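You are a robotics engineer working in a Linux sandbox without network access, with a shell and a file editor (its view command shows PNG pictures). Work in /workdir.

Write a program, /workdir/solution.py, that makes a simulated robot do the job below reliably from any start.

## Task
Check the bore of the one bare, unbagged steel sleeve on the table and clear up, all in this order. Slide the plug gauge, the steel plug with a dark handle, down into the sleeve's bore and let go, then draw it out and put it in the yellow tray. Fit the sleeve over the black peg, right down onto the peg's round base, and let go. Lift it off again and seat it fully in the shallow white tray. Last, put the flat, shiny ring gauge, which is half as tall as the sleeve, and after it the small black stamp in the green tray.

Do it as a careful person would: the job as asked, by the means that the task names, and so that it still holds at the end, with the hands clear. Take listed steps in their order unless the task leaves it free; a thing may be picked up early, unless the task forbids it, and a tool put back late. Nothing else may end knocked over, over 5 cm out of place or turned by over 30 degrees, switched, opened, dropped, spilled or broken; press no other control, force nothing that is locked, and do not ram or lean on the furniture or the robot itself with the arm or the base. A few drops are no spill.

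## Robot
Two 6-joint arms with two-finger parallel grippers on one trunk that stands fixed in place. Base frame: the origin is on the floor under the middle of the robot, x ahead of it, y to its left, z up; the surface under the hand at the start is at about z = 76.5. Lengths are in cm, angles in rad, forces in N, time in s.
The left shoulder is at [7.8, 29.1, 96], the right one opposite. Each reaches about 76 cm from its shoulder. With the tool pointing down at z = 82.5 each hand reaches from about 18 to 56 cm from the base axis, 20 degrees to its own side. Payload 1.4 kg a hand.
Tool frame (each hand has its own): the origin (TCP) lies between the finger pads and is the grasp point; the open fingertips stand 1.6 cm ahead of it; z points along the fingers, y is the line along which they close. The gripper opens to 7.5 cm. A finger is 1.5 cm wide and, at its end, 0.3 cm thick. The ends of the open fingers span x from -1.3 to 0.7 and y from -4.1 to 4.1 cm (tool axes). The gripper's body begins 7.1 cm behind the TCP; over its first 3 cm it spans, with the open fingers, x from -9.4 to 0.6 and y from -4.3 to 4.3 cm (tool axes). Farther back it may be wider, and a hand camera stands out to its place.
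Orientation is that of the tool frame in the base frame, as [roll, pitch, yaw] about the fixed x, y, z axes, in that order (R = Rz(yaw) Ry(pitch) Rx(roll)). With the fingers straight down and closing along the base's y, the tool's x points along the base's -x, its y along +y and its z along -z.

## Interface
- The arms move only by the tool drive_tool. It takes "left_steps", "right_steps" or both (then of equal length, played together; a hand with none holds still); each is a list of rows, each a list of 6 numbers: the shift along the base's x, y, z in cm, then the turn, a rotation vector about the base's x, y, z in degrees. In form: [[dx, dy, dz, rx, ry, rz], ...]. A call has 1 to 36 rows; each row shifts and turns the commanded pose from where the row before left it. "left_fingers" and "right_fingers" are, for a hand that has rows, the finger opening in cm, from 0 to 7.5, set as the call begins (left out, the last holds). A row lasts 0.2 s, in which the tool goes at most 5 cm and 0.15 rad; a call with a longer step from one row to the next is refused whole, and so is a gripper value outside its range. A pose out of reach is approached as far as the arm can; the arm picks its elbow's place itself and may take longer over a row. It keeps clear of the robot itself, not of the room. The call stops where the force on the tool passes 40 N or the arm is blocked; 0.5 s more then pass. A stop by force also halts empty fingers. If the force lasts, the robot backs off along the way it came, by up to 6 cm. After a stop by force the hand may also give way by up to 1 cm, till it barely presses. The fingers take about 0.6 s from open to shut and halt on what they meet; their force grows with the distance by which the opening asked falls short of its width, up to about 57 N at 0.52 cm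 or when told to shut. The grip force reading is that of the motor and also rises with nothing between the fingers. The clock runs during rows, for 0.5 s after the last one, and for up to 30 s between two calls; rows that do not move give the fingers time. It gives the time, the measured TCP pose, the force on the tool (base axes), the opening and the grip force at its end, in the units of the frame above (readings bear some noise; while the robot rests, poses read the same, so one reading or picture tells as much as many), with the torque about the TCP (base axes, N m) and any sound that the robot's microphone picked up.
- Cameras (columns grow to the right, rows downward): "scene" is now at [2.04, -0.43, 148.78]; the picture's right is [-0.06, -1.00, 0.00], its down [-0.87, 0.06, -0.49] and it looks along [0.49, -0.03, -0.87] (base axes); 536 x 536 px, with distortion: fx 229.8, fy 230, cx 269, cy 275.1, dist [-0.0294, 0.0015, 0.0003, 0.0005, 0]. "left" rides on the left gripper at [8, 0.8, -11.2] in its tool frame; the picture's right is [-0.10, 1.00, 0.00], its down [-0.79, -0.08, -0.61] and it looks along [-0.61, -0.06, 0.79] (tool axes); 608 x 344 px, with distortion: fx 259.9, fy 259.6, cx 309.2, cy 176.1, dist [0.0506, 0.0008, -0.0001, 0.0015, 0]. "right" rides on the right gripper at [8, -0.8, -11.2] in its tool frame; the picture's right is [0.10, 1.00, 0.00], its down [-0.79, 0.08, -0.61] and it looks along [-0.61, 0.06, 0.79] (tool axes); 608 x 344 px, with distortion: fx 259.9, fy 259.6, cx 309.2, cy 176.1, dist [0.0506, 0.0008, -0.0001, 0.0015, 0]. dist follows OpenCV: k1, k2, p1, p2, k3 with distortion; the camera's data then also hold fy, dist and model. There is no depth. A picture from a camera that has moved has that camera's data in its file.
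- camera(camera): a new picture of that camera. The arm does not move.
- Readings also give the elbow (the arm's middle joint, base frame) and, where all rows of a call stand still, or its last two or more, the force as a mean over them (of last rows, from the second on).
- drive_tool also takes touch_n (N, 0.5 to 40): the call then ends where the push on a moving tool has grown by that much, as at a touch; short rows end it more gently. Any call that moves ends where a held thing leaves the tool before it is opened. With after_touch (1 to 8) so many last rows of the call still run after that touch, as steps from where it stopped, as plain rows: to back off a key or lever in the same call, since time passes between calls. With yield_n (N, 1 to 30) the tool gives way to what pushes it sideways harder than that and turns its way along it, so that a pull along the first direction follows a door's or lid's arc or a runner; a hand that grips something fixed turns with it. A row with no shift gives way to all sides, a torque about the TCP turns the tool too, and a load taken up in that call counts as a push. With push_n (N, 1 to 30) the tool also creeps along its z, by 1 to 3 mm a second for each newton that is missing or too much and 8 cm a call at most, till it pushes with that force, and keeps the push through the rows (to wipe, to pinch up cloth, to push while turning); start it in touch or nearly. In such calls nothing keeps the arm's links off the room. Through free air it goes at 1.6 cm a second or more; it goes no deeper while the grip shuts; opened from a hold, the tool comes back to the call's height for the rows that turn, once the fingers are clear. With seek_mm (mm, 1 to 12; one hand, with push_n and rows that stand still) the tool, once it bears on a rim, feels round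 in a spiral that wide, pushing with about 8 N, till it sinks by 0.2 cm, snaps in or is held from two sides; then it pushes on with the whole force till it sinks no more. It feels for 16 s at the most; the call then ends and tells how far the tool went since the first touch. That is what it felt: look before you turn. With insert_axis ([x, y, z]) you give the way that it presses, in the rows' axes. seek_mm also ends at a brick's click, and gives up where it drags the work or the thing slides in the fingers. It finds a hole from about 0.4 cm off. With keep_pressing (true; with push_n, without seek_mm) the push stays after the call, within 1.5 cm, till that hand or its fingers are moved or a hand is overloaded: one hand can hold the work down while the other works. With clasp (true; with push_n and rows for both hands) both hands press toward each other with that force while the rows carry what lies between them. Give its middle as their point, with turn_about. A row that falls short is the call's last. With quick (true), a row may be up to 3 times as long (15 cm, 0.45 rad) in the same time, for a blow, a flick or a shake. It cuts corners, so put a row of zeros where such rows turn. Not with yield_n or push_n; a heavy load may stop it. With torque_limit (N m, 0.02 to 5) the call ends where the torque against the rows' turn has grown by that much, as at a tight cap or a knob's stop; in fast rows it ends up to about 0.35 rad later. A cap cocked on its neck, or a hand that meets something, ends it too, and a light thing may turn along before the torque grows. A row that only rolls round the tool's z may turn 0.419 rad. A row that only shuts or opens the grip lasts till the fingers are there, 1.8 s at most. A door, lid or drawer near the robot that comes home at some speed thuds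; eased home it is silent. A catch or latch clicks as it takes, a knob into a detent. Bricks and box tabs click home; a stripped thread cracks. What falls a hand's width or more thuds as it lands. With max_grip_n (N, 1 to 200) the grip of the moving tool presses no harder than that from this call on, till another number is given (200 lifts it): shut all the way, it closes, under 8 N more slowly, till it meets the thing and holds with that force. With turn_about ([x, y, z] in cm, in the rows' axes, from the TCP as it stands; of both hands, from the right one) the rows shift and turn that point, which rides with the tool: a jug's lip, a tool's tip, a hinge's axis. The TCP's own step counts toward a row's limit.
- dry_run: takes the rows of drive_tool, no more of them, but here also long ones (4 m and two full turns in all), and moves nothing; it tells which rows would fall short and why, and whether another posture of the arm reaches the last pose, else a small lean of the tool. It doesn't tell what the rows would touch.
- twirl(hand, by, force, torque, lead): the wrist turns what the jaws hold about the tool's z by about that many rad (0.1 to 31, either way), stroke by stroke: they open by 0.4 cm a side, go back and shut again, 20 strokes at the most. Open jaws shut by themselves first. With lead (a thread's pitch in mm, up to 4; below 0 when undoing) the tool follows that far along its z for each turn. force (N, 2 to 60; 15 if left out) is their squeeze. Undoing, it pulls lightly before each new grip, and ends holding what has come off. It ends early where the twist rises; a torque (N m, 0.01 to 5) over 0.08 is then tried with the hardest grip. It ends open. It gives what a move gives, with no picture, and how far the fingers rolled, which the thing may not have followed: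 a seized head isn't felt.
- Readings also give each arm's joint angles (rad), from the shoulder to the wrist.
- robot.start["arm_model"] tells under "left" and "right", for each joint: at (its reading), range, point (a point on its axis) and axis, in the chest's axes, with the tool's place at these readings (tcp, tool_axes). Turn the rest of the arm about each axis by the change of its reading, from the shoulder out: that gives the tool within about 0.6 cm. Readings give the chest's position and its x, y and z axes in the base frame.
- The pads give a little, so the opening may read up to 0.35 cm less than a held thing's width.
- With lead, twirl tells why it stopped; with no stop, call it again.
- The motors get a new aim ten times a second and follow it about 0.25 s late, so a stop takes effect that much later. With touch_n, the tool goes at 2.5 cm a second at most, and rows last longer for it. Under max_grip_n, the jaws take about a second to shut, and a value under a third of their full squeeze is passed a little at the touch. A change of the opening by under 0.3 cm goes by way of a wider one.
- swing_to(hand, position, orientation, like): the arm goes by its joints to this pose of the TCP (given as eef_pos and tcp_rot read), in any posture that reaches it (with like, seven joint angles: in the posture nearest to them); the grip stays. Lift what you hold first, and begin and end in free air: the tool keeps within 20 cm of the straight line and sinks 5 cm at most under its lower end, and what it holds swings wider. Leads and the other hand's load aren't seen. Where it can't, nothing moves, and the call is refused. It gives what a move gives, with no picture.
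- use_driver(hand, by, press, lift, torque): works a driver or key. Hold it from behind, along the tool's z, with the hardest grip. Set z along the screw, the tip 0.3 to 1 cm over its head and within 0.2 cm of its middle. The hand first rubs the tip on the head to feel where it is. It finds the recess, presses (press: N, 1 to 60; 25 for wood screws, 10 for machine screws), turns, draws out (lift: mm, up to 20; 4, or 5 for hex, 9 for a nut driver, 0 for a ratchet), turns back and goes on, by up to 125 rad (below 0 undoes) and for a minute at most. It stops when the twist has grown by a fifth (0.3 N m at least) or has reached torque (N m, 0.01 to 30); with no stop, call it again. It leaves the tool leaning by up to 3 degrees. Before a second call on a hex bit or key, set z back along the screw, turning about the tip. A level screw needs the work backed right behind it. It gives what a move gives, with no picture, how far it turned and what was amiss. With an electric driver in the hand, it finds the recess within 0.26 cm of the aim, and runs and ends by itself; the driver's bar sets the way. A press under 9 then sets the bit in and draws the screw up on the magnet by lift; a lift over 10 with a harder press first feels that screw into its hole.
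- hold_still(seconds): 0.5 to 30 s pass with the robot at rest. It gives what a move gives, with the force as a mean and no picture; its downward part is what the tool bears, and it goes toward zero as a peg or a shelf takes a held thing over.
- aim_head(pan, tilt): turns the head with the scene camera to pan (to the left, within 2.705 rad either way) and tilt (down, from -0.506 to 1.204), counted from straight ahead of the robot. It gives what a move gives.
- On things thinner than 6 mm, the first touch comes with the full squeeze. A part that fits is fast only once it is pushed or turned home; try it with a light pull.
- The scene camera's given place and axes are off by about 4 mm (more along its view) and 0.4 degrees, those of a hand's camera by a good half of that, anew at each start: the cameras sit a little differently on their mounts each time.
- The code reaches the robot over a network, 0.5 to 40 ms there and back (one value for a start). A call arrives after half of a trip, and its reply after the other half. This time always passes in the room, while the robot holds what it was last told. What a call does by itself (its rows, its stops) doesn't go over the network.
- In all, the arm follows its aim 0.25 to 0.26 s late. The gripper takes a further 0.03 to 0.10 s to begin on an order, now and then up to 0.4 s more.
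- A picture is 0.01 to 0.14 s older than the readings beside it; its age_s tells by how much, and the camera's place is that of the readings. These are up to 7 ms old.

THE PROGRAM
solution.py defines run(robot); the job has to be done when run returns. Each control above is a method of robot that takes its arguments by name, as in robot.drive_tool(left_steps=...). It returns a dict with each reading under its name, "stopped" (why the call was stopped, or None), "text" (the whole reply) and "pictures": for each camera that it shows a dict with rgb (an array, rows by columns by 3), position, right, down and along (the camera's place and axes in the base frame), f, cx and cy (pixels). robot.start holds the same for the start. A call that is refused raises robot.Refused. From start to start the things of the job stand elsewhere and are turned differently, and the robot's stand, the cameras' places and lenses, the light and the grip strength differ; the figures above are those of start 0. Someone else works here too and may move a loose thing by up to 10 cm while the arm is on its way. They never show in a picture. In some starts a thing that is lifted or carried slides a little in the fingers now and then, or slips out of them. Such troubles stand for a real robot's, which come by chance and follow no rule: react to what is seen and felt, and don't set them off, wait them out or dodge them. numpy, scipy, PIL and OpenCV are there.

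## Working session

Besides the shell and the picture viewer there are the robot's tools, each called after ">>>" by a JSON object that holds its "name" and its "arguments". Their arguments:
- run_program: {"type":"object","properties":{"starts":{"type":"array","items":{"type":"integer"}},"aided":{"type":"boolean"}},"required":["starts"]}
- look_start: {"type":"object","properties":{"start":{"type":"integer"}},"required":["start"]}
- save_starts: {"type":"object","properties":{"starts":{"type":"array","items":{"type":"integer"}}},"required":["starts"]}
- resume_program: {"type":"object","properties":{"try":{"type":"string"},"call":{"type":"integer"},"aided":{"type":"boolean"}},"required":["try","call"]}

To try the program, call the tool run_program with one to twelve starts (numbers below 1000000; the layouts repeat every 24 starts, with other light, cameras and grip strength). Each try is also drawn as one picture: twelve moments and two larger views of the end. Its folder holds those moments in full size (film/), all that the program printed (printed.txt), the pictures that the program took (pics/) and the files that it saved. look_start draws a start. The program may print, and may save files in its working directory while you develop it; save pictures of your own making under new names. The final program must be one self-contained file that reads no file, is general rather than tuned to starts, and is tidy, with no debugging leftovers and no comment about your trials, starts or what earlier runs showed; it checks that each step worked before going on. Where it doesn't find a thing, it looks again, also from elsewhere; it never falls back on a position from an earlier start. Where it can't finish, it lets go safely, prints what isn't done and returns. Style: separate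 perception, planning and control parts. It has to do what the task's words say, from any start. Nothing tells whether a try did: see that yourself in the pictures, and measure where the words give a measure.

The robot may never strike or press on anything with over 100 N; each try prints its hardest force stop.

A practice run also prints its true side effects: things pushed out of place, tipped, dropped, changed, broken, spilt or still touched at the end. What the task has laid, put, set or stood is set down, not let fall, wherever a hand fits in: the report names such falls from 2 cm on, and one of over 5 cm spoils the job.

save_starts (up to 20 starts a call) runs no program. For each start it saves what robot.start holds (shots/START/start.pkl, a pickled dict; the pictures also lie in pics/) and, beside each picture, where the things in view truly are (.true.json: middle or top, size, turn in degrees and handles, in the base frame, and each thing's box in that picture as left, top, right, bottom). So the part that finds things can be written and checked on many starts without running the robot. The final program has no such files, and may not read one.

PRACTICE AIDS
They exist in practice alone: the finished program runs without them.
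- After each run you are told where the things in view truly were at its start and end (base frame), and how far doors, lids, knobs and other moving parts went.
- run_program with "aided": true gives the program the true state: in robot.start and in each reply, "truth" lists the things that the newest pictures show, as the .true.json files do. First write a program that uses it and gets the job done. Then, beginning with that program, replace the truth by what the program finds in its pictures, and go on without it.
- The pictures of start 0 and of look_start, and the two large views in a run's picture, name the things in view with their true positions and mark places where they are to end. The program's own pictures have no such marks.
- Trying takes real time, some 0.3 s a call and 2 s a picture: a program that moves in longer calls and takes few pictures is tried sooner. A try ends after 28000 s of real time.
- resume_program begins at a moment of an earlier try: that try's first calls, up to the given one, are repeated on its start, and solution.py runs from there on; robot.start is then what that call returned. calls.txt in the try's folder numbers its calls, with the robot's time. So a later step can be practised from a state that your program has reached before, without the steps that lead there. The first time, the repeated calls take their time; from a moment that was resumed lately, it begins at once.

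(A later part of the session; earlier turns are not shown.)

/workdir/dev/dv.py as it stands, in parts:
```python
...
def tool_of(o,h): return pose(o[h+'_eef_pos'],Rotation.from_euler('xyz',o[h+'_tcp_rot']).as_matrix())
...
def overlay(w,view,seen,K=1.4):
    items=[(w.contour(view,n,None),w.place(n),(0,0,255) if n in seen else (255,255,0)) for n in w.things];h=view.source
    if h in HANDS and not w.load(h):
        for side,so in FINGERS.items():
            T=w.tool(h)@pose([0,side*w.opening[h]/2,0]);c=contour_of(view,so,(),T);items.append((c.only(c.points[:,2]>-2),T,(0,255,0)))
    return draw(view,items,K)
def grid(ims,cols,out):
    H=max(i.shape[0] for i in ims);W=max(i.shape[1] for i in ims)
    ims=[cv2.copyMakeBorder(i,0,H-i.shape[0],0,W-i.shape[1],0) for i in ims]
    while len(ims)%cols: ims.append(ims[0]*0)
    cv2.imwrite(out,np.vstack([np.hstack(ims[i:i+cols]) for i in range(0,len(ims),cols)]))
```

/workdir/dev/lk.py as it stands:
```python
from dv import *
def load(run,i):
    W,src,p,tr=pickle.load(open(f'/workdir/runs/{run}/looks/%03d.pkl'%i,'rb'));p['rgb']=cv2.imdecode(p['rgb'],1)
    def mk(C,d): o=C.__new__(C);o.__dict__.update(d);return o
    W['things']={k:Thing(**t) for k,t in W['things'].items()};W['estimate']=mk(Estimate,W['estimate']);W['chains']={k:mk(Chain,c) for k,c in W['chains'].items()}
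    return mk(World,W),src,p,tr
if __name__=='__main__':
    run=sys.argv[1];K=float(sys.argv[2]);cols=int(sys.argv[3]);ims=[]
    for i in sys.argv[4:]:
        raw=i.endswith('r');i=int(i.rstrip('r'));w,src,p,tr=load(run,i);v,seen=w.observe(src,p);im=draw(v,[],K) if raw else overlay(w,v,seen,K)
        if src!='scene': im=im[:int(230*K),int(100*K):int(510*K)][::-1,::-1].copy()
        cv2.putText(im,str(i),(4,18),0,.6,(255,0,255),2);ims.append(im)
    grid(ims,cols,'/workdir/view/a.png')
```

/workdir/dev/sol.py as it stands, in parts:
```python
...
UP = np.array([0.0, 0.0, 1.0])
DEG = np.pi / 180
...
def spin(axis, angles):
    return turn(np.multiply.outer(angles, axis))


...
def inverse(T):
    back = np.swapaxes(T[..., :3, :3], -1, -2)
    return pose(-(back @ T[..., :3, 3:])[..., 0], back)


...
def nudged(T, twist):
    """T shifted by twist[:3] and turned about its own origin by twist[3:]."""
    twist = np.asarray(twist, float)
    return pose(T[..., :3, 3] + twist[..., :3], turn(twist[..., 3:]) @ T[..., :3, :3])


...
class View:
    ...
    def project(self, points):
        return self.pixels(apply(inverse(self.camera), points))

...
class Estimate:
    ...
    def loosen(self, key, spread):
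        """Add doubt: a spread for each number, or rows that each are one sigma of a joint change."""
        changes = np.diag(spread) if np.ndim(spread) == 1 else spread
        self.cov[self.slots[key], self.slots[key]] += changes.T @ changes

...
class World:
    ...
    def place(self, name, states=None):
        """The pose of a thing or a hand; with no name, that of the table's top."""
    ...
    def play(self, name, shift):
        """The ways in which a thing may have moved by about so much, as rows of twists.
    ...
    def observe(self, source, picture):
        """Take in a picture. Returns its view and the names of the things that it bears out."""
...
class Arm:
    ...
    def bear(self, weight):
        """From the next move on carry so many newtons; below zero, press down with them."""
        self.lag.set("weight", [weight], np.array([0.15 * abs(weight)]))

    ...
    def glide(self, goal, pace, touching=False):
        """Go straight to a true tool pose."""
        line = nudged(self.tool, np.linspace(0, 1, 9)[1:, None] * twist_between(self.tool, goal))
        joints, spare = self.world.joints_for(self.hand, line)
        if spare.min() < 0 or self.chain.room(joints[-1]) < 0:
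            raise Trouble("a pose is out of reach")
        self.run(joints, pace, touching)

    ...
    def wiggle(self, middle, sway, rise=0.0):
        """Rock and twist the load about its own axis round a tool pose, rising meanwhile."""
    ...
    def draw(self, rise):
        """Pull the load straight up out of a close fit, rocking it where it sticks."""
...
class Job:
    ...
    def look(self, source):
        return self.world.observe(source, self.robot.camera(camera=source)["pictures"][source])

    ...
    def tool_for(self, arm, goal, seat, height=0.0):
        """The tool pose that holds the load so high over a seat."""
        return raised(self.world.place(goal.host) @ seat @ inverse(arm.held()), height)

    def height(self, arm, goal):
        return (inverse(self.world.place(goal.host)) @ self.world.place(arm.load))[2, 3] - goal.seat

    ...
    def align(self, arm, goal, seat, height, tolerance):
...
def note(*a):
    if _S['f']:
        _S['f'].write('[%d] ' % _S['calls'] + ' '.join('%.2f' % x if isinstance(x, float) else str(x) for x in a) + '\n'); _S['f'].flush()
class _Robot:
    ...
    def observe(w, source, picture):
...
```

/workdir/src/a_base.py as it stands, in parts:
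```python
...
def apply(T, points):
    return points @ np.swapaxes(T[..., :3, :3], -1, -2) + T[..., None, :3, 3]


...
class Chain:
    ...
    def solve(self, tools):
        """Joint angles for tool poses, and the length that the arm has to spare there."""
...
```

View /workdir/view/a.png

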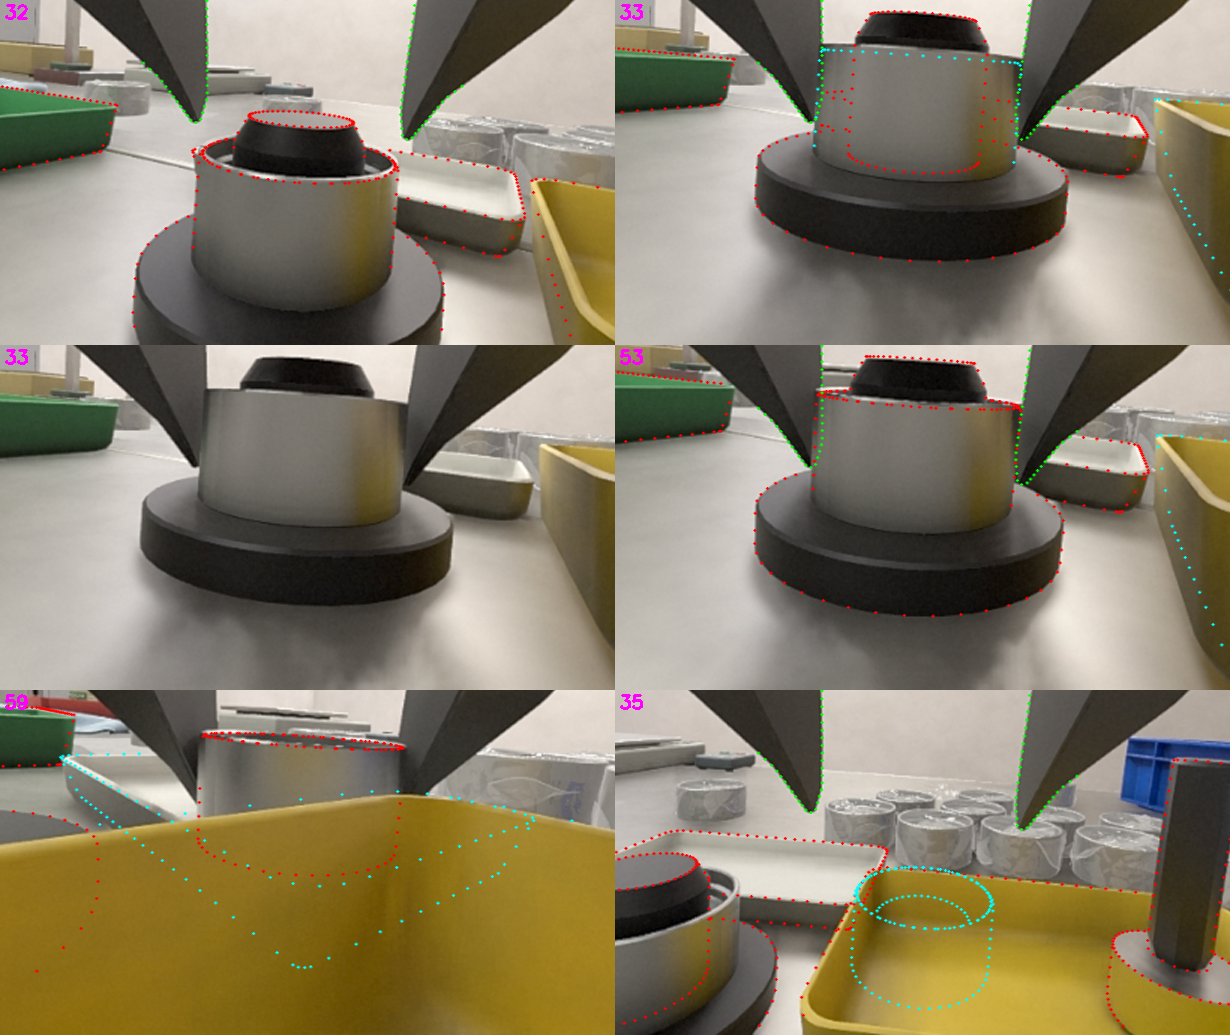

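```bash
cd /workdir/dev; cat mv.py; OMP_NUM_THREADS=1 python - <<'E'
from lk import *
L=pickle.load(open('/workdir/runs/010_start9/moves.pkl','rb'))
w,src,p,tr=load('010_start9',55)
print(w.chains['right'].ranges)
for c,name,k,o in L:
    if 166<=c<=183:
        rows=np.array(k.get('right_steps',[[0]*6]))
        print(c,len(rows),rows.sum(0),o['right_eef_pos'],np.array(o['right_joint angles']),o['right_ft_force'],w.chains['right'].solve(tool_of(o,'right'))[1])
ims=[]
for i in (1,2,5,9):
    w,src,p,tr=load('010_start8',i);v,seen=w.observe(src,p);ims.append(overlay(w,v,seen,1.15))
grid(ims,2,'/workdir/view/a.png')
E
```

```text
from dv import *
from lk import load
def table(run,h):
    w=load(run,1)[0];K=w.chains[h];M=pickle.load(open(f'/workdir/runs/{run}/moves.pkl','rb'));aim=K.tool_at(K.rest);out=[]
    for n,name,k,o in M:
        if h+'_steps' not in k: continue
        A=[aim]
        for r in k[h+'_steps']: aim=nudged(aim,np.r_[r[:3],np.array(r[3:])*DEG]);A.append(aim)
        out.append((n,K.solve(np.array(A))[0],K.solve(tool_of(o,h))[0],o,k))
    return out
if __name__=='__main__':
    T=table(sys.argv[1],sys.argv[2]);f=lambda x:' '.join('%5.1f'%v if abs(v)<99 else '  ***' for v in x*1e3)
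    for a,b in zip(T,T[1:]):
        if int(sys.argv[3])<=b[0]<=int(sys.argv[4]): print('%3d %2d'%(b[0],len(b[1])-1),'daim',f(b[1][-1]-a[1][-1]),'| dq',f(b[2]-a[2]),'| lead',f(b[1][-1]-b[2]),b[3][sys.argv[2]+'_ft_force'])
[[-2.58  3.02]
 [-1.54  2.06]
 [ 0.03  3.05]
 [-1.54  1.54]
 [ 0.03  3.11]
 [-2.06  2.06]]
167 3 [ 0.33  0.11  2.94  0.16 -0.83  0.21] [56.87, -7.78, 87.96] [ 0.41  0.65  0.    1.53  0.17  1.55 -0.03] [0.2, -1.2, -6.6] 10.40071762651398
168 2 [-0.86 -0.38 -2.79 -1.38  3.16  0.  ] [56.54, -7.9, 87.48] [ 0.41  0.65  0.    1.54  0.17  1.55 -0.03] [2.2, 2.3, -2.3] 10.549021956822429
169 9 [10.63 -1.87  1.21 -1.25 -2.23 22.5 ] [67.07, -9.66, 87.31] [ 0.25  1.26  0.    0.39  0.78  1.18 -0.44] [-3.3, -0.5, -2.9] 0.1669946441981338
170 2 [ 0.08  0.15  0.53  0.35 -0.85  0.09] [66.89, -9.46, 87.04] [ 0.25  1.24  0.    0.45  0.75  1.18 -0.44] [7.8, 2.3, -4.6] 0.28515512520135644
172 3 [ 0.66 -0.07 -5.3  -0.17  0.95 -0.81] [67.72, -9.42, 83.93] [ 0.25  1.26  0.    0.54  0.61  1.18 -0.43] [-0.7, -0.1, -1.6] 0.5992516563234673
174 8 [-0.18  0.54 -2.36 -0.44  0.46  0.11] [67.47, -9.26, 80.93] [ 0.26  1.29  0.    0.6   0.55  1.19 -0.43] [1.4, 0.2, -2.3] 0.8392693132766738
176 3 [-0.14  0.33 -1.39 -0.03  0.14  0.52] [67.31, -9.11, 79.56] [ 0.26  1.3   0.    0.63  0.51  1.19 -0.43] [-10.0, -1.9, -2.1] 0.9768130596695315
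177 2 [-0.05 -0.03  0.21 -0.1   0.34 -0.35] [67.22, -9.12, 79.56] [ 0.26  1.31  0.    0.6   0.54  1.19 -0.43] [-8.2, -1.5, -3.0] 0.8764508450964783
178 2 [ 0.86  0.02  3.06  0.85 -3.22 -0.23] [67.69, -9.07, 80.49] [ 0.26  1.3   0.    0.59  0.54  1.19 -0.43] [7.1, 1.3, -5.9] 0.7972921239774848
179 2 [-0.47  0.04 -1.74 -0.2   1.6   0.65] [67.54, -8.99, 80.19] [ 0.26  1.3   0.    0.61  0.52  1.19 -0.43] [4.6, 1.4, -3.4] 0.8686088876032656
181 8 [-0.15 -0.26 -2.54 -0.27  1.2  -0.17] [67.53, -9.15, 78.91] [ 0.26  1.32  0.    0.62  0.5   1.19 -0.43] [-6.3, -0.7, -0.8] 0.9316646626383047
182 4 [-2.74 -1.13 -4.17 -3.24  7.93 -0.92] [67.41, -9.1, 78.73] [ 0.26  1.32  0.    0.62  0.49  1.19 -0.43] [6.0, 2.0, 1.7] 0.9618101685817209
```

View /workdir/view/a.png

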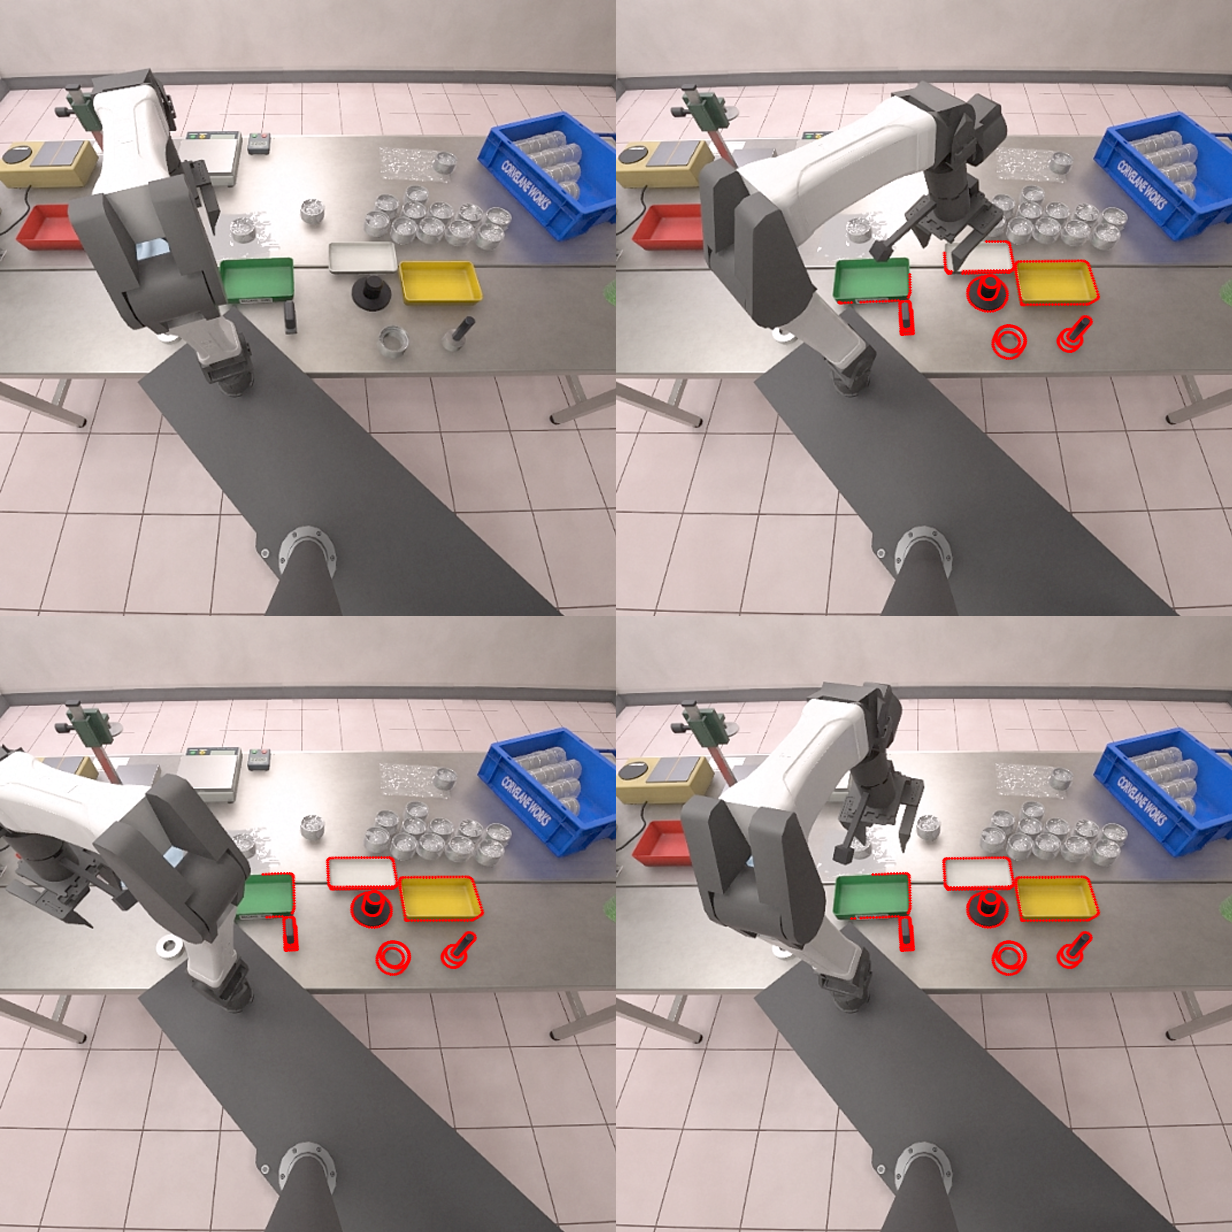

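```bash
cd /workdir; cat > dev/x1.py <<'E'


def _fit(self, arm, goal, seat):
    PAR = [(2.0, 2.0), (3.0, 2.0), (3.0, 5.0), (4.5, 3.0)]
    self.align(arm, goal, seat, goal.depth + 0.7, 0.15)
    for trial in range(20):
        sway, force = PAR[trial % 4]
        rho = [0.2, 0.3, 0.2, 0.4, 0.3][trial // 4]
        aimed = nudged(seat, np.r_[rho * spin(UP, 2.4 * trial)[0], 0, 0, 0])
        self.align(arm, goal, aimed, goal.entry + 0.55, 0.12)
        arm.glide(self.tool_for(arm, goal, aimed, goal.entry - 0.7), 0.25, touching=True)
        hs = [self.height(arm, goal)]
        off = (inverse(self.world.place(goal.host)) @ self.world.place(arm.load))[:2, 3]
        for k in range(3):
            if hs[-1] < goal.entry - 0.4:
                break
            arm.bear(-force)
            arm.wiggle(self.tool_for(arm, goal, aimed, hs[-1]), sway * DEG, -0.2)
            hs.append(self.height(arm, goal))
        note("TRIAL", sway, force, rho, off, np.array(hs), (inverse(self.world.place(goal.host)) @ self.world.place(arm.load))[:2, 3])
        arm.draw(goal.entry + 0.6 - hs[-1])
        self.world.estimate.loosen(goal.host, self.world.play(goal.host, 0.15))
        self.look(arm.hand)
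    raise RuntimeError("done")
Job.fit = _fit
E
cat dev/sol.py dev/x1.py > solution.py
```

```text
(no output)
```

>>> {"name": "run_program", "arguments": {"starts": [7,8,10,12], "aided": true}}

```text
start 7: the program ran to its end; ended at 380 s after 202 calls; force stops 0; side effects: plug gauge is still touched; picture: runs/011_start7/film.png
truly, at the start (base frame, cm): plug gauge middle [37.1, -16.5, 82.0], turned 18.0 degrees; sleeve's bore top [37.6, -5.4, 76.5], turned 125.0 degrees; yellow sample tray top [42.4, -33.7, 76.7], turned -7.0 degrees; bare steel sleeve middle [37.6, -5.4, 78.2], turned 125.0 degrees; base of the gauge peg top [51.0, -8.0, 77.6], turned 90.0 degrees; white to-measure tray top [62.0, -6.5, 76.8], turned 90.0 degrees; 30 mm ring gauge middle [35.6, 39.4, 77.4], turned -166.0 degrees; pre-inked inspection stamp middle [48.2, 10.1, 79.9], turned -141.0 degrees; black bore gauge peg middle [51.0, -8.0, 79.4], turned 90.0 degrees; yellow sample tray middle [42.4, -33.7, 78.2], turned -7.0 degrees; green bore-ok tray middle [54.9, 27.7, 78.2], turned 95.0 degrees; white to-measure tray middle [62.0, -6.5, 77.5], turned 90.0 degrees
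truly, at the end (base frame, cm): plug gauge middle [41.1, -8.2, 84.4], turned 35.0 degrees; sleeve's bore top [40.9, -8.3, 76.5], turned 139.0 degrees; yellow sample tray top [42.4, -33.7, 76.7], turned -7.0 degrees; bare steel sleeve middle [40.9, -8.3, 78.2], turned 139.0 degrees; base of the gauge peg top [51.0, -8.0, 77.6], turned 90.0 degrees; white to-measure tray top [62.0, -6.5, 76.8], turned 90.0 degrees; 30 mm ring gauge middle [35.6, 39.4, 77.4], turned -166.0 degrees; green bore-ok tray top [54.9, 27.7, 76.7], turned 95.0 degrees; pre-inked inspection stamp middle [48.2, 10.1, 79.9], turned -141.0 degrees; black bore gauge peg middle [51.0, -8.0, 79.4], turned 90.0 degrees; white to-measure tray middle [62.0, -6.5, 77.5], turned 90.0 degrees; yellow sample tray middle [42.4, -33.7, 78.2], turned -7.0 degrees; bagged steel sleeve middle [71.3, -18.9, 78.3], turned -172.0 degrees; bagged steel sleeve middle [74.0, -11.5, 78.3], turned -70.0 degrees; bagged steel sleeve middle [71.3, -26.5, 78.3], turned 112.0 degrees; green bore-ok tray middle [54.9, 27.7, 78.2], turned 95.0 degrees
~~~~~~~^^
  File "solution.py", line 1545, in run
    if not self.attempt(*step):
           ~~~~~~~~~~~~^^^^^^^
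  File "solution.py", line 1534, in attempt
    self.transfer(name, goal)
    ~~~~~~~~~~~~~^^^^^^^^^^^^
  File "solution.py", line 1505, in transfer
    self.set_down(self.holder(), goal)
    ~~~~~~~~~~~~~^^^^^^^^^^^^^^^^^^^^^
  File "solution.py", line 1477, in set_down
    (self.fit if goal.entry else self.lower)(arm, goal, seat)
    ~~~~~~~~~~~~~~~~~~~~~~~~~~~~~~~~~~~~~~~~^^^^^^^^^^^^^^^^^
  File "solution.py", line 1646, in _fit
    raise RuntimeError("done")
RuntimeError: done

start 8: the program ran to its end; ended at 904 s after 495 calls; force stops 0; side effects: plug gauge is still touched; picture: runs/011_start8/film.png
truly, at the start (base frame, cm): plug gauge middle [48.1, 4.7, 82.0], turned 153.0 degrees; sleeve's bore top [37.7, 14.5, 76.5], turned -145.0 degrees; yellow sample tray top [58.7, 16.3, 76.7], turned 135.0 degrees; bare steel sleeve middle [37.7, 14.5, 78.2], turned -145.0 degrees; base of the gauge peg top [45.3, 26.9, 77.6], turned 135.0 degrees; white to-measure tray top [52.0, 35.7, 76.8], turned 135.0 degrees; 30 mm ring gauge middle [3.3, 53.8, 77.4], turned 175.0 degrees; green bore-ok tray top [27.0, 49.6, 76.7], turned -43.0 degrees; pre-inked inspection stamp middle [25.0, 35.2, 79.9], turned -131.0 degrees; green bore-ok tray middle [27.0, 49.6, 78.2], turned -43.0 degrees; black bore gauge peg middle [45.3, 26.9, 79.4], turned 135.0 degrees; white to-measure tray middle [52.0, 35.7, 77.5], turned 135.0 degrees; bagged steel sleeve middle [35.7, 65.4, 78.5], turned 175.0 degrees; yellow sample tray middle [58.7, 16.3, 78.2], turned 135.0 degrees
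truly, at the end (base frame, cm): plug gauge middle [51.3, 52.1, 88.3], turned -157.0 degrees; yellow sample tray top [58.7, 16.3, 76.7], turned 135.0 degrees; base of the gauge peg top [45.3, 26.9, 77.6], turned 135.0 degrees; white to-measure tray top [52.0, 35.7, 76.8], turned 135.0 degrees; 30 mm ring gauge middle [3.3, 53.8, 77.4], turned 175.0 degrees; pre-inked inspection stamp middle [25.0, 35.2, 79.9], turned -131.0 degrees; bagged steel sleeve middle [54.7, 57.0, 78.3], turned 92.0 degrees; bagged steel sleeve middle [64.0, 40.7, 78.3], turned -25.0 degrees; white to-measure tray middle [52.0, 35.7, 77.5], turned 135.0 degrees; milky bag middle [35.4, 66.3, 76.6]; bagged steel sleeve middle [71.4, 42.9, 78.3], turned 19.0 degrees; milky bag middle [34.5, 66.8, 76.7]; bagged steel sleeve middle [67.4, 33.5, 78.3], turned -127.0 degrees; green bore-ok tray middle [27.0, 49.6, 78.2], turned -43.0 degrees; black bore gauge peg middle [45.3, 26.9, 79.4], turned 135.0 degrees; bagged steel sleeve middle [74.5, 35.4, 78.3], turned -48.0 degrees
Trying to slide the plug gauge into the sleeve: the hand has met something.
Trying to slide the plug gauge into the sleeve: the sleeve does not show from close by.
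Trying to slide the plug gauge into the sleeve: a pose was out of reach.
Trying to slide the plug gauge into the sleeve: the hand has met something.
Trying to slide the plug gauge into the sleeve: the sleeve has been moved.
Trying to slide the plug gauge into the sleeve: the plug cannot be set down as it is held.
Trying to slide the plug gauge into the sleeve: the hand has met something.
Trying to slide the plug gauge into the sleeve: the sleeve has been moved.

start 10: the program ran to its end; ended at 853 s after 428 calls; force stops 0; side effects: plug gauge is still touched; picture: runs/011_start10/film.png
truly, at the start (base frame, cm): plug gauge middle [42.2, -31.6, 82.0], turned -108.0 degrees; sleeve's bore top [40.2, -0.6, 76.5], turned 1.0 degrees; yellow sample tray top [53.0, -25.0, 76.7], turned 90.0 degrees; bare steel sleeve middle [40.2, -0.6, 78.2], turned 1.0 degrees; base of the gauge peg top [51.0, -8.0, 77.6], turned 90.0 degrees; white to-measure tray top [62.0, -6.5, 76.8], turned 90.0 degrees; 30 mm ring gauge middle [35.8, 28.3, 77.4], turned 121.0 degrees; green bore-ok tray top [51.0, 30.5, 76.7], turned 107.0 degrees; pre-inked inspection stamp middle [48.6, 5.4, 79.9], turned 73.0 degrees; yellow sample tray middle [53.0, -25.0, 78.2], turned 90.0 degrees; black bore gauge peg middle [51.0, -8.0, 79.4], turned 90.0 degrees; bagged steel sleeve middle [70.3, -34.5, 78.3], turned 34.0 degrees; bagged steel sleeve middle [69.0, -42.5, 78.3], turned 53.0 degrees; bagged steel sleeve middle [71.3, -26.5, 78.3], turned 112.0 degrees; white to-measure tray middle [62.0, -6.5, 77.5], turned 90.0 degrees; bagged steel sleeve middle [71.3, -18.9, 78.3], turned -172.0 degrees
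truly, at the end (base frame, cm): plug gauge middle [33.3, -13.8, 84.6], turned -88.0 degrees; sleeve's bore top [33.5, -13.9, 76.5], turned 13.0 degrees; yellow sample tray top [53.0, -25.0, 76.7], turned 90.0 degrees; bare steel sleeve middle [33.5, -13.9, 78.2], turned 13.0 degrees; base of the gauge peg top [51.0, -8.0, 77.6], turned 90.0 degrees; white to-measure tray top [62.0, -6.5, 76.8], turned 90.0 degrees; 30 mm ring gauge middle [35.8, 28.3, 77.4], turned 121.0 degrees; green bore-ok tray top [51.0, 30.5, 76.7], turned 107.0 degrees; pre-inked inspection stamp middle [48.6, 5.4, 79.9], turned 73.0 degrees; black bore gauge peg middle [51.0, -8.0, 79.4], turned 90.0 degrees; yellow sample tray middle [53.0, -25.0, 78.2], turned 90.0 degrees; white to-measure tray middle [62.0, -6.5, 77.5], turned 90.0 degrees; bagged steel sleeve middle [71.3, -18.9, 78.3], turned -172.0 degrees; bagged steel sleeve middle [71.3, -26.5, 78.3], turned 112.0 degrees; bagged steel sleeve middle [74.0, -11.5, 78.3], turned -70.0 degrees; bagged steel sleeve middle [70.3, -34.5, 78.3], turned 34.0 degrees
Trying to slide the plug gauge into the sleeve: a pose is out of reach.
Trying to slide the plug gauge into the sleeve: the plug sticks.
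~~~~~~~^^
  File "solution.py", line 1545, in run
    if not self.attempt(*step):
           ~~~~~~~~~~~~^^^^^^^
  File "solution.py", line 1534, in attempt
    self.transfer(name, goal)
    ~~~~~~~~~~~~~^^^^^^^^^^^^
  File "solution.py", line 1505, in transfer
    self.set_down(self.holder(), goal)
    ~~~~~~~~~~~~~^^^^^^^^^^^^^^^^^^^^^
  File "solution.py", line 1477, in set_down
    (self.fit if goal.entry else self.lower)(arm, goal, seat)
    ~~~~~~~~~~~~~~~~~~~~~~~~~~~~~~~~~~~~~~~~^^^^^^^^^^^^^^^^^
  File "solution.py", line 1646, in _fit
    raise RuntimeError("done")
RuntimeError: done

start 12: the program ran to its end; ended at 354 s after 181 calls; force stops 0; side effects: plug gauge is still touched; picture: runs/011_start12/film.png
truly, at the start (base frame, cm): plug gauge middle [44.3, -22.5, 82.0], turned 50.0 degrees; sleeve's bore top [33.4, -6.8, 76.5], turned -114.0 degrees; yellow sample tray top [40.6, -38.1, 76.7], turned -173.0 degrees; bare steel sleeve middle [33.4, -6.8, 78.2], turned -114.0 degrees; base of the gauge peg top [46.0, -13.0, 77.6], turned 90.0 degrees; white to-measure tray top [57.0, -11.5, 76.8], turned 90.0 degrees; 30 mm ring gauge middle [31.2, 31.5, 77.4], turned 17.0 degrees; green bore-ok tray top [49.7, 16.7, 76.7], turned -86.0 degrees; pre-inked inspection stamp middle [32.9, 12.6, 79.9], turned -158.0 degrees; yellow sample tray middle [40.6, -38.1, 78.2], turned -173.0 degrees; green bore-ok tray middle [49.7, 16.7, 78.2], turned -86.0 degrees; green water bottle middle [45.0, -77.0, 89.1], turned 90.0 degrees; black bore gauge peg middle [46.0, -13.0, 79.4], turned 90.0 degrees
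truly, at the end (base frame, cm): plug gauge middle [37.7, -11.2, 84.5], turned 71.0 degrees; sleeve's bore top [37.8, -11.2, 76.5], turned -87.0 degrees; yellow sample tray top [40.6, -38.1, 76.7], turned -173.0 degrees; bare steel sleeve middle [37.8, -11.2, 78.2], turned -87.0 degrees; base of the gauge peg top [46.0, -13.0, 77.6], turned 90.0 degrees; white to-measure tray top [57.0, -11.5, 76.8], turned 90.0 degrees; 30 mm ring gauge middle [31.2, 31.5, 77.4], turned 17.0 degrees; green bore-ok tray top [49.7, 16.7, 76.7], turned -86.0 degrees; pre-inked inspection stamp middle [32.9, 12.6, 79.9], turned -158.0 degrees; black bore gauge peg middle [46.0, -13.0, 79.4], turned 90.0 degrees; white to-measure tray middle [57.0, -11.5, 77.5], turned 90.0 degrees; yellow sample tray middle [40.6, -38.1, 78.2], turned -173.0 degrees; green bore-ok tray middle [49.7, 16.7, 78.2], turned -86.0 degrees; bagged steel sleeve middle [66.3, -23.9, 78.3], turned -172.0 degrees; bagged steel sleeve middle [69.0, -16.5, 78.3], turned -70.0 degrees; bagged steel sleeve middle [66.3, -31.5, 78.3], turned 112.0 degrees
~~~~~~~^^
  File "solution.py", line 1545, in run
    if not self.attempt(*step):
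           ~~~~~~~~~~~~^^^^^^^
  File "solution.py", line 1534, in attempt
    self.transfer(name, goal)
    ~~~~~~~~~~~~~^^^^^^^^^^^^
  File "solution.py", line 1505, in transfer
    self.set_down(self.holder(), goal)
    ~~~~~~~~~~~~~^^^^^^^^^^^^^^^^^^^^^
  File "solution.py", line 1477, in set_down
    (self.fit if goal.entry else self.lower)(arm, goal, seat)
    ~~~~~~~~~~~~~~~~~~~~~~~~~~~~~~~~~~~~~~~~^^^^^^^^^^^^^^^^^
  File "solution.py", line 1646, in _fit
    raise RuntimeError("done")
RuntimeError: done
```

```bash
cd /workdir; for s in 7 8 10 12; do echo == $s; grep -E "TRIAL|PRINT|SLIP|blocked" runs/011_start$s/dev.txt | cut -c1-170 | head -26; done
```

```text
== 7
[25] TRIAL 2.00 2.00 0.20 [0.23 0.18] [2.19 2.11 2.09 2.1 ] [0.3  0.24]
[31] TRIAL 3.00 2.00 0.20 [-0.01 -0.06] [2.15 1.12] [ 0.1  -0.31]
[42] TRIAL 3.00 5.00 0.20 [0.1  0.37] [2.14 0.  ] [-0.21 -0.01]
[52] TRIAL 4.50 3.00 0.20 [ 0.15 -0.03] [2.22 0.94] [ 0.19 -0.56]
[65] TRIAL 2.00 2.00 0.30 [-0.12  0.06] [2.24 0.51] [-0.08 -0.12]
[76] TRIAL 3.00 2.00 0.30 [0.3  0.23] [2.14 2.08 0.8 ] [ 0.33 -0.06]
[85] TRIAL 3.00 5.00 0.30 [-0.11 -0.29] [2.28 0.93] [ 0.13 -0.27]
[93] TRIAL 4.50 3.00 0.30 [-0.13  0.18] [2.31 0.42] [-0.04 -0.13]
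[104] TRIAL 2.00 2.00 0.20 [ 0.17 -0.03] [2.31 0.57] [ 0.24 -0.29]
[110] TRIAL 3.00 2.00 0.20 [-0.16 -0.2 ] [2.25 0.55] [-0.21 -0.35]
[117] TRIAL 3.00 5.00 0.20 [0.1  0.13] [2.3  0.17] [-0.17 -0.09]
[123] TRIAL 4.50 3.00 0.20 [-0.13 -0.19] [1.39] [-0.13 -0.19]
[130] TRIAL 2.00 2.00 0.40 [-0.34  0.15] [2.28 2.19 0.74] [-0.06  0.13]
[143] TRIAL 3.00 2.00 0.40 [0.5  0.24] [2.26 2.19 2.2  2.18] [0.5  0.11]
[149] TRIAL 3.00 5.00 0.40 [-0.34 -0.56] [2.22 0.56] [-0.03 -0.35]
[163] TRIAL 4.50 3.00 0.40 [0.11 0.49] [2.24 1.4 ] [ 0.26 -0.36]
[172] TRIAL 2.00 2.00 0.30 [ 0.26 -0.17] [2.33 0.52] [ 0.3  -0.22]
[179] TRIAL 3.00 2.00 0.30 [-0.21  0.01] [2.31 0.45] [-0.37 -0.12]
[191] TRIAL 3.00 5.00 0.30 [0.24 0.18] [2.27 2.1  2.08 2.1 ] [0.25 0.31]
[200] TRIAL 4.50 3.00 0.30 [-0.06 -0.17] [1.47] [-0.06 -0.17]
== 8
[46] TRIAL 2.00 2.00 0.20 [ 0.39 -0.13] [2.26 2.22 2.2  2.23] [ 0.46 -0.15]
[53] TRIAL 3.00 2.00 0.20 [-0.04 -0.13] [2.29 1.21] [-0.62  0.19]
[64] TRIAL 3.00 5.00 0.20 [0.01 0.14] [2.3  2.24 2.2  1.02] [-0.86  0.64]
[75] TRIAL 4.50 3.00 0.20 [ 0.14 -0.21] [2.32 1.28] [-0.6   0.26]
[83] TRIAL 2.00 2.00 0.30 [-0.32  0.02] [1.78] [-0.32  0.02]
[91] TRIAL 3.00 2.00 0.30 [0.27 0.12] [2.29 2.27 2.27 2.27] [0.28 0.12]
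[98] TRIAL 3.00 5.00 0.30 [-0.01 -0.25] [2.38 0.84] [-1.28  0.45]
[119] TRIAL 4.50 3.00 0.30 [0.37 0.22] [2.39 1.63] [-0.29  0.32]
[128] TRIAL 2.00 2.00 0.20 [ 0.42 -0.15] [2.35 2.34 2.33 2.33] [ 0.31 -0.07]
[135] TRIAL 3.00 2.00 0.20 [-0.03 -0.13] [2.36 1.35] [-0.7   0.34]
[142] TRIAL 3.00 5.00 0.20 [0.08 0.21] [2.31 1.1 ] [-0.47  0.47]
[151] TRIAL 4.50 3.00 0.20 [ 0.04 -0.11] [2.34 1.24] [-0.28 -0.1 ]
[159] TRIAL 2.00 2.00 0.40 [-0.21  0.18] [2.3  1.28] [-0.63  0.43]
[172] TRIAL 3.00 2.00 0.40 [0.36 0.17] [2.32 2.29 2.3  1.28] [-0.17  0.42]
[180] TRIAL 3.00 5.00 0.40 [-0.23 -0.21] [2.37 1.26] [-1.23  0.33]
[189] TRIAL 4.50 3.00 0.40 [0.01 0.43] [2.37 1.27] [-1.16  0.73]
[192] blocked [  3.09  -4.03  -1.59 -41.05   1.3    2.43]
[193] PRINT Trying to slide the plug gauge into the sleeve: the hand has met something.
[200] PRINT Trying to slide the plug gauge into the sleeve: the sleeve does not show from close by.
[212] TRIAL 2.00 2.00 0.20 [0.2  0.02] [2.33 2.32 2.33 2.32] [0.36 0.06]
[218] TRIAL 3.00 2.00 0.20 [-0.18 -0.06] [2.33 1.41] [-0.88  0.5 ]
[224] TRIAL 3.00 5.00 0.20 [-0.08  0.22] [2.24 1.13] [-1.1   0.93]
[238] TRIAL 4.50 3.00 0.20 [ 0.43 -0.36] [2.4  1.44] [-0.43  0.15]
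[247] TRIAL 2.00 2.00 0.30 [-0.3  0.1] [2.25 1.42] [-0.91  0.48]
[259] TRIAL 3.00 2.00 0.30 [0.3 0.1] [2.35 2.37 2.37 2.37] [0.36 0.06]
[270] TRIAL 3.00 5.00 0.30 [ 0.08 -0.39] [2.39 1.32] [-0.98  0.42]
== 10
[24] TRIAL 2.00 2.00 0.20 [ 0.28 -0.03] [2.21 2.18 2.18 2.17] [0.31 0.17]
[26] look 9 right d0.11/0.3 peg 0.55/1.0[0.5 0.5 0.0] whi 0.60/0.6 rin 0.70/1.0[0.4 0.5 -0.0] sle 0.55/0.7[0.6 0.5 0.0] plu? 0.47/0.4[0.6 0.5 0.0 t0/0] SLIP 0.61/0.48
[30] look 10 right d0.03/0.2 peg 0.54/1.0[0.5 0.5 0.0] whi 0.59/0.7 rin 0.69/1.0[0.4 0.5 0.0] sle 0.52/0.6[0.6 0.5 0.0] plu? 0.48/0.4[0.6 0.5 0.1 t0/0] SLIP 0.04/-0.03
[31] TRIAL 3.00 2.00 0.20 [-0.16 -0.02] [1.52] [-0.16 -0.02]
[33] look 11 right d0.10/0.3 peg 0.56/1.0[0.5 0.5 0.0] whi 0.59/0.7 rin 0.71/1.0[0.4 0.5 0.0] sle 0.52/0.5[0.6 0.5 0.0] plu 0.34/0.5[0.4 0.3 0.7 t0/8] SLIP 0.32/0.13
[38] look 12 right d0.05/0.4 peg 0.54/1.0[0.5 0.5 0.0] gre 0.45/0.3 whi 0.60/0.6 sta 0.40/0.3[0.5 0.6 -0.0] rin 0.67/1.0[0.4 0.5 0.0] sle 0.62/0.7[0.6 0.4 0.0] plu 0.54/0
[46] TRIAL 3.00 5.00 0.20 [0.37 0.6 ] [2.23 2.08 0.01] [-0.72 -0.71]
[61] TRIAL 4.50 3.00 0.20 [0.22 0.05] [2.33 1.49] [-0.29 -0.22]
[72] TRIAL 2.00 2.00 0.30 [-0.3  -0.01] [2.3  0.32] [-0.41 -0.4 ]
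[84] TRIAL 3.00 2.00 0.30 [0.24 0.31] [2.26 2.24 2.22 2.21] [0.07 0.06]
[92] TRIAL 3.00 5.00 0.30 [-0.15 -0.29] [2.28 0.14] [-0.62 -0.93]
[105] TRIAL 4.50 3.00 0.30 [-0.23  0.25] [2.32 0.17] [-0.51 -0.72]
[114] TRIAL 2.00 2.00 0.20 [ 0.11 -0.07] [2.24 2.24 2.22 2.24] [ 0.33 -0.41]
[116] look 30 right d0.17/0.2 peg 0.57/1.0[0.5 0.6 0.1] yel 0.43/0.3 whi 0.64/0.6 rin 0.69/1.0[0.5 0.7 0.0] sle 0.60/0.6[0.6 0.7 -0.0] plu? 0.46/0.4[0.6 0.6 0.0 t1/1] SLI
[118] look 31 right d0.13/0.1 peg 0.57/1.0[0.5 0.6 0.1] yel 0.42/0.3 whi 0.64/0.7 sta? -0.02/0.5[0.5 0.6 -0.0] rin 0.70/1.0[0.5 0.7 0.0] sle 0.44/0.8[0.6 0.6 -0.0] plu 0.
[118] PRINT Trying to slide the plug gauge into the sleeve: a pose is out of reach.
[141] look 37 right d0.19/0.3 sta 0.61/1.0[0.5 1.0 -0.0] rin 0.69/1.0[0.5 0.8 0.0] sle 0.39/0.3[0.6 0.3 -0.0] plu 0.34/0.7[1.2 0.5 0.4 t28/17] SLIP 0.35/0.24
[146] look 38 right d0.33/0.3 sta 0.57/1.0[0.6 0.8 -0.0] rin 0.68/1.0[0.4 0.7 0.0] sle 0.48/0.6[0.6 0.5 -0.0] plu 0.33/0.5[1.0 0.3 -0.1 t11/2] SLIP 0.35/0.25
[148] TRIAL 2.00 2.00 0.20 [ 0.04 -0.08] [2.82 1.67] [-0.63  0.24]
[160] TRIAL 3.00 2.00 0.20 [-0.18 -0.02] [2.03 1.66] [-0.38 -0.19]
[172] TRIAL 3.00 5.00 0.20 [-0.21  0.02] [2.2  1.89 1.68] [0.14 0.22]
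[183] TRIAL 4.50 3.00 0.20 [ 0.09 -0.2 ] [2.13 1.67] [ 0.31 -0.04]
[194] TRIAL 2.00 2.00 0.30 [-0.36  0.17] [2.11 1.74] [-0.31  0.42]
[205] TRIAL 3.00 2.00 0.30 [0.12 0.08] [2.26 1.76] [-0.2   0.11]
[214] TRIAL 3.00 5.00 0.30 [ 0.05 -0.07] [2.18 1.66] [ 0.07 -0.23]
[225] TRIAL 4.50 3.00 0.30 [-0.31  0.11] [2.12 1.76] [0.16 0.33]
== 12
[25] TRIAL 2.00 2.00 0.20 [0.29 0.11] [2.24 0.79] [ 0.3  -0.18]
[32] TRIAL 3.00 2.00 0.20 [-0.22  0.01] [2.22 0.71] [-0.07 -0.24]
[40] TRIAL 3.00 5.00 0.20 [0.08 0.27] [2.21 0.3 ] [-0.09  0.05]
[50] TRIAL 4.50 3.00 0.20 [ 0.13 -0.01] [2.24 1.34] [ 0.23 -0.33]
[55] TRIAL 2.00 2.00 0.30 [-0.09  0.05] [1.49] [-0.09  0.05]
[61] TRIAL 3.00 2.00 0.30 [0.15 0.25] [2.24 0.7 ] [0.43 0.07]
[70] TRIAL 3.00 5.00 0.30 [-0.09 -0.18] [2.3 0.2] [ 0.19 -0.21]
[78] TRIAL 4.50 3.00 0.30 [-0.04  0.27] [2.24 1.53] [ 0.13 -0.08]
[84] TRIAL 2.00 2.00 0.20 [-0.01 -0.01] [1.42] [-0.01 -0.01]
[90] TRIAL 3.00 2.00 0.20 [-0.23 -0.11] [2.21 0.63] [-0.13 -0.17]
[97] TRIAL 3.00 5.00 0.20 [0.09 0.22] [2.19 0.98] [0.35 0.13]
[106] TRIAL 4.50 3.00 0.20 [ 0.04 -0.15] [2.25 1.14] [ 0.19 -0.25]
[120] TRIAL 2.00 2.00 0.40 [-0.22  0.2 ] [2.24 0.93] [-0.08  0.15]
[129] TRIAL 3.00 2.00 0.40 [0.26 0.15] [2.28 2.21 2.2  2.2 ] [0.47 0.24]
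[137] TRIAL 3.00 5.00 0.40 [-0.28 -0.4 ] [2.28 2.16 1.18] [ 0.2  -0.28]
[145] TRIAL 4.50 3.00 0.40 [-0.1   0.43] [2.31 1.01] [ 0.08 -0.23]
[152] TRIAL 2.00 2.00 0.30 [ 0.09 -0.17] [2.28 0.56] [ 0.38 -0.2 ]
[161] TRIAL 3.00 2.00 0.30 [-0.28 -0.04] [2.31 0.78] [-0.04 -0.18]
[168] TRIAL 3.00 5.00 0.30 [0.1  0.21] [2.34 0.93] [0.47 0.19]
[178] TRIAL 4.50 3.00 0.30 [-0.13 -0.29] [2.28 1.03] [ 0.   -0.39]
```

```bash
cd /workdir/dev; OMP_NUM_THREADS=1 python - <<'E'
from lk import *
ims=[]
for run,i in (('010_start8',18),('011_start10',9),('010_start8',14)):
    w,src,p,tr=load(run,i);v,seen=w.observe(src,p)
    c=v.project(apply(w.place('plug'),np.array([[0,0,2.]])))[0].astype(int);K=4
    for im in (overlay(w,v,seen,K),draw(v,[],K)):
        im=cv2.copyMakeBorder(im,400,400,400,400,0)
        ims.append(im[400+K*(c[1]-60):400+K*(c[1]+55),400+K*(c[0]-70):400+K*(c[0]+70)][::-1,::-1].copy())
grid(ims,2,'/workdir/view/a.png')
E
```

```text
(no output)
```

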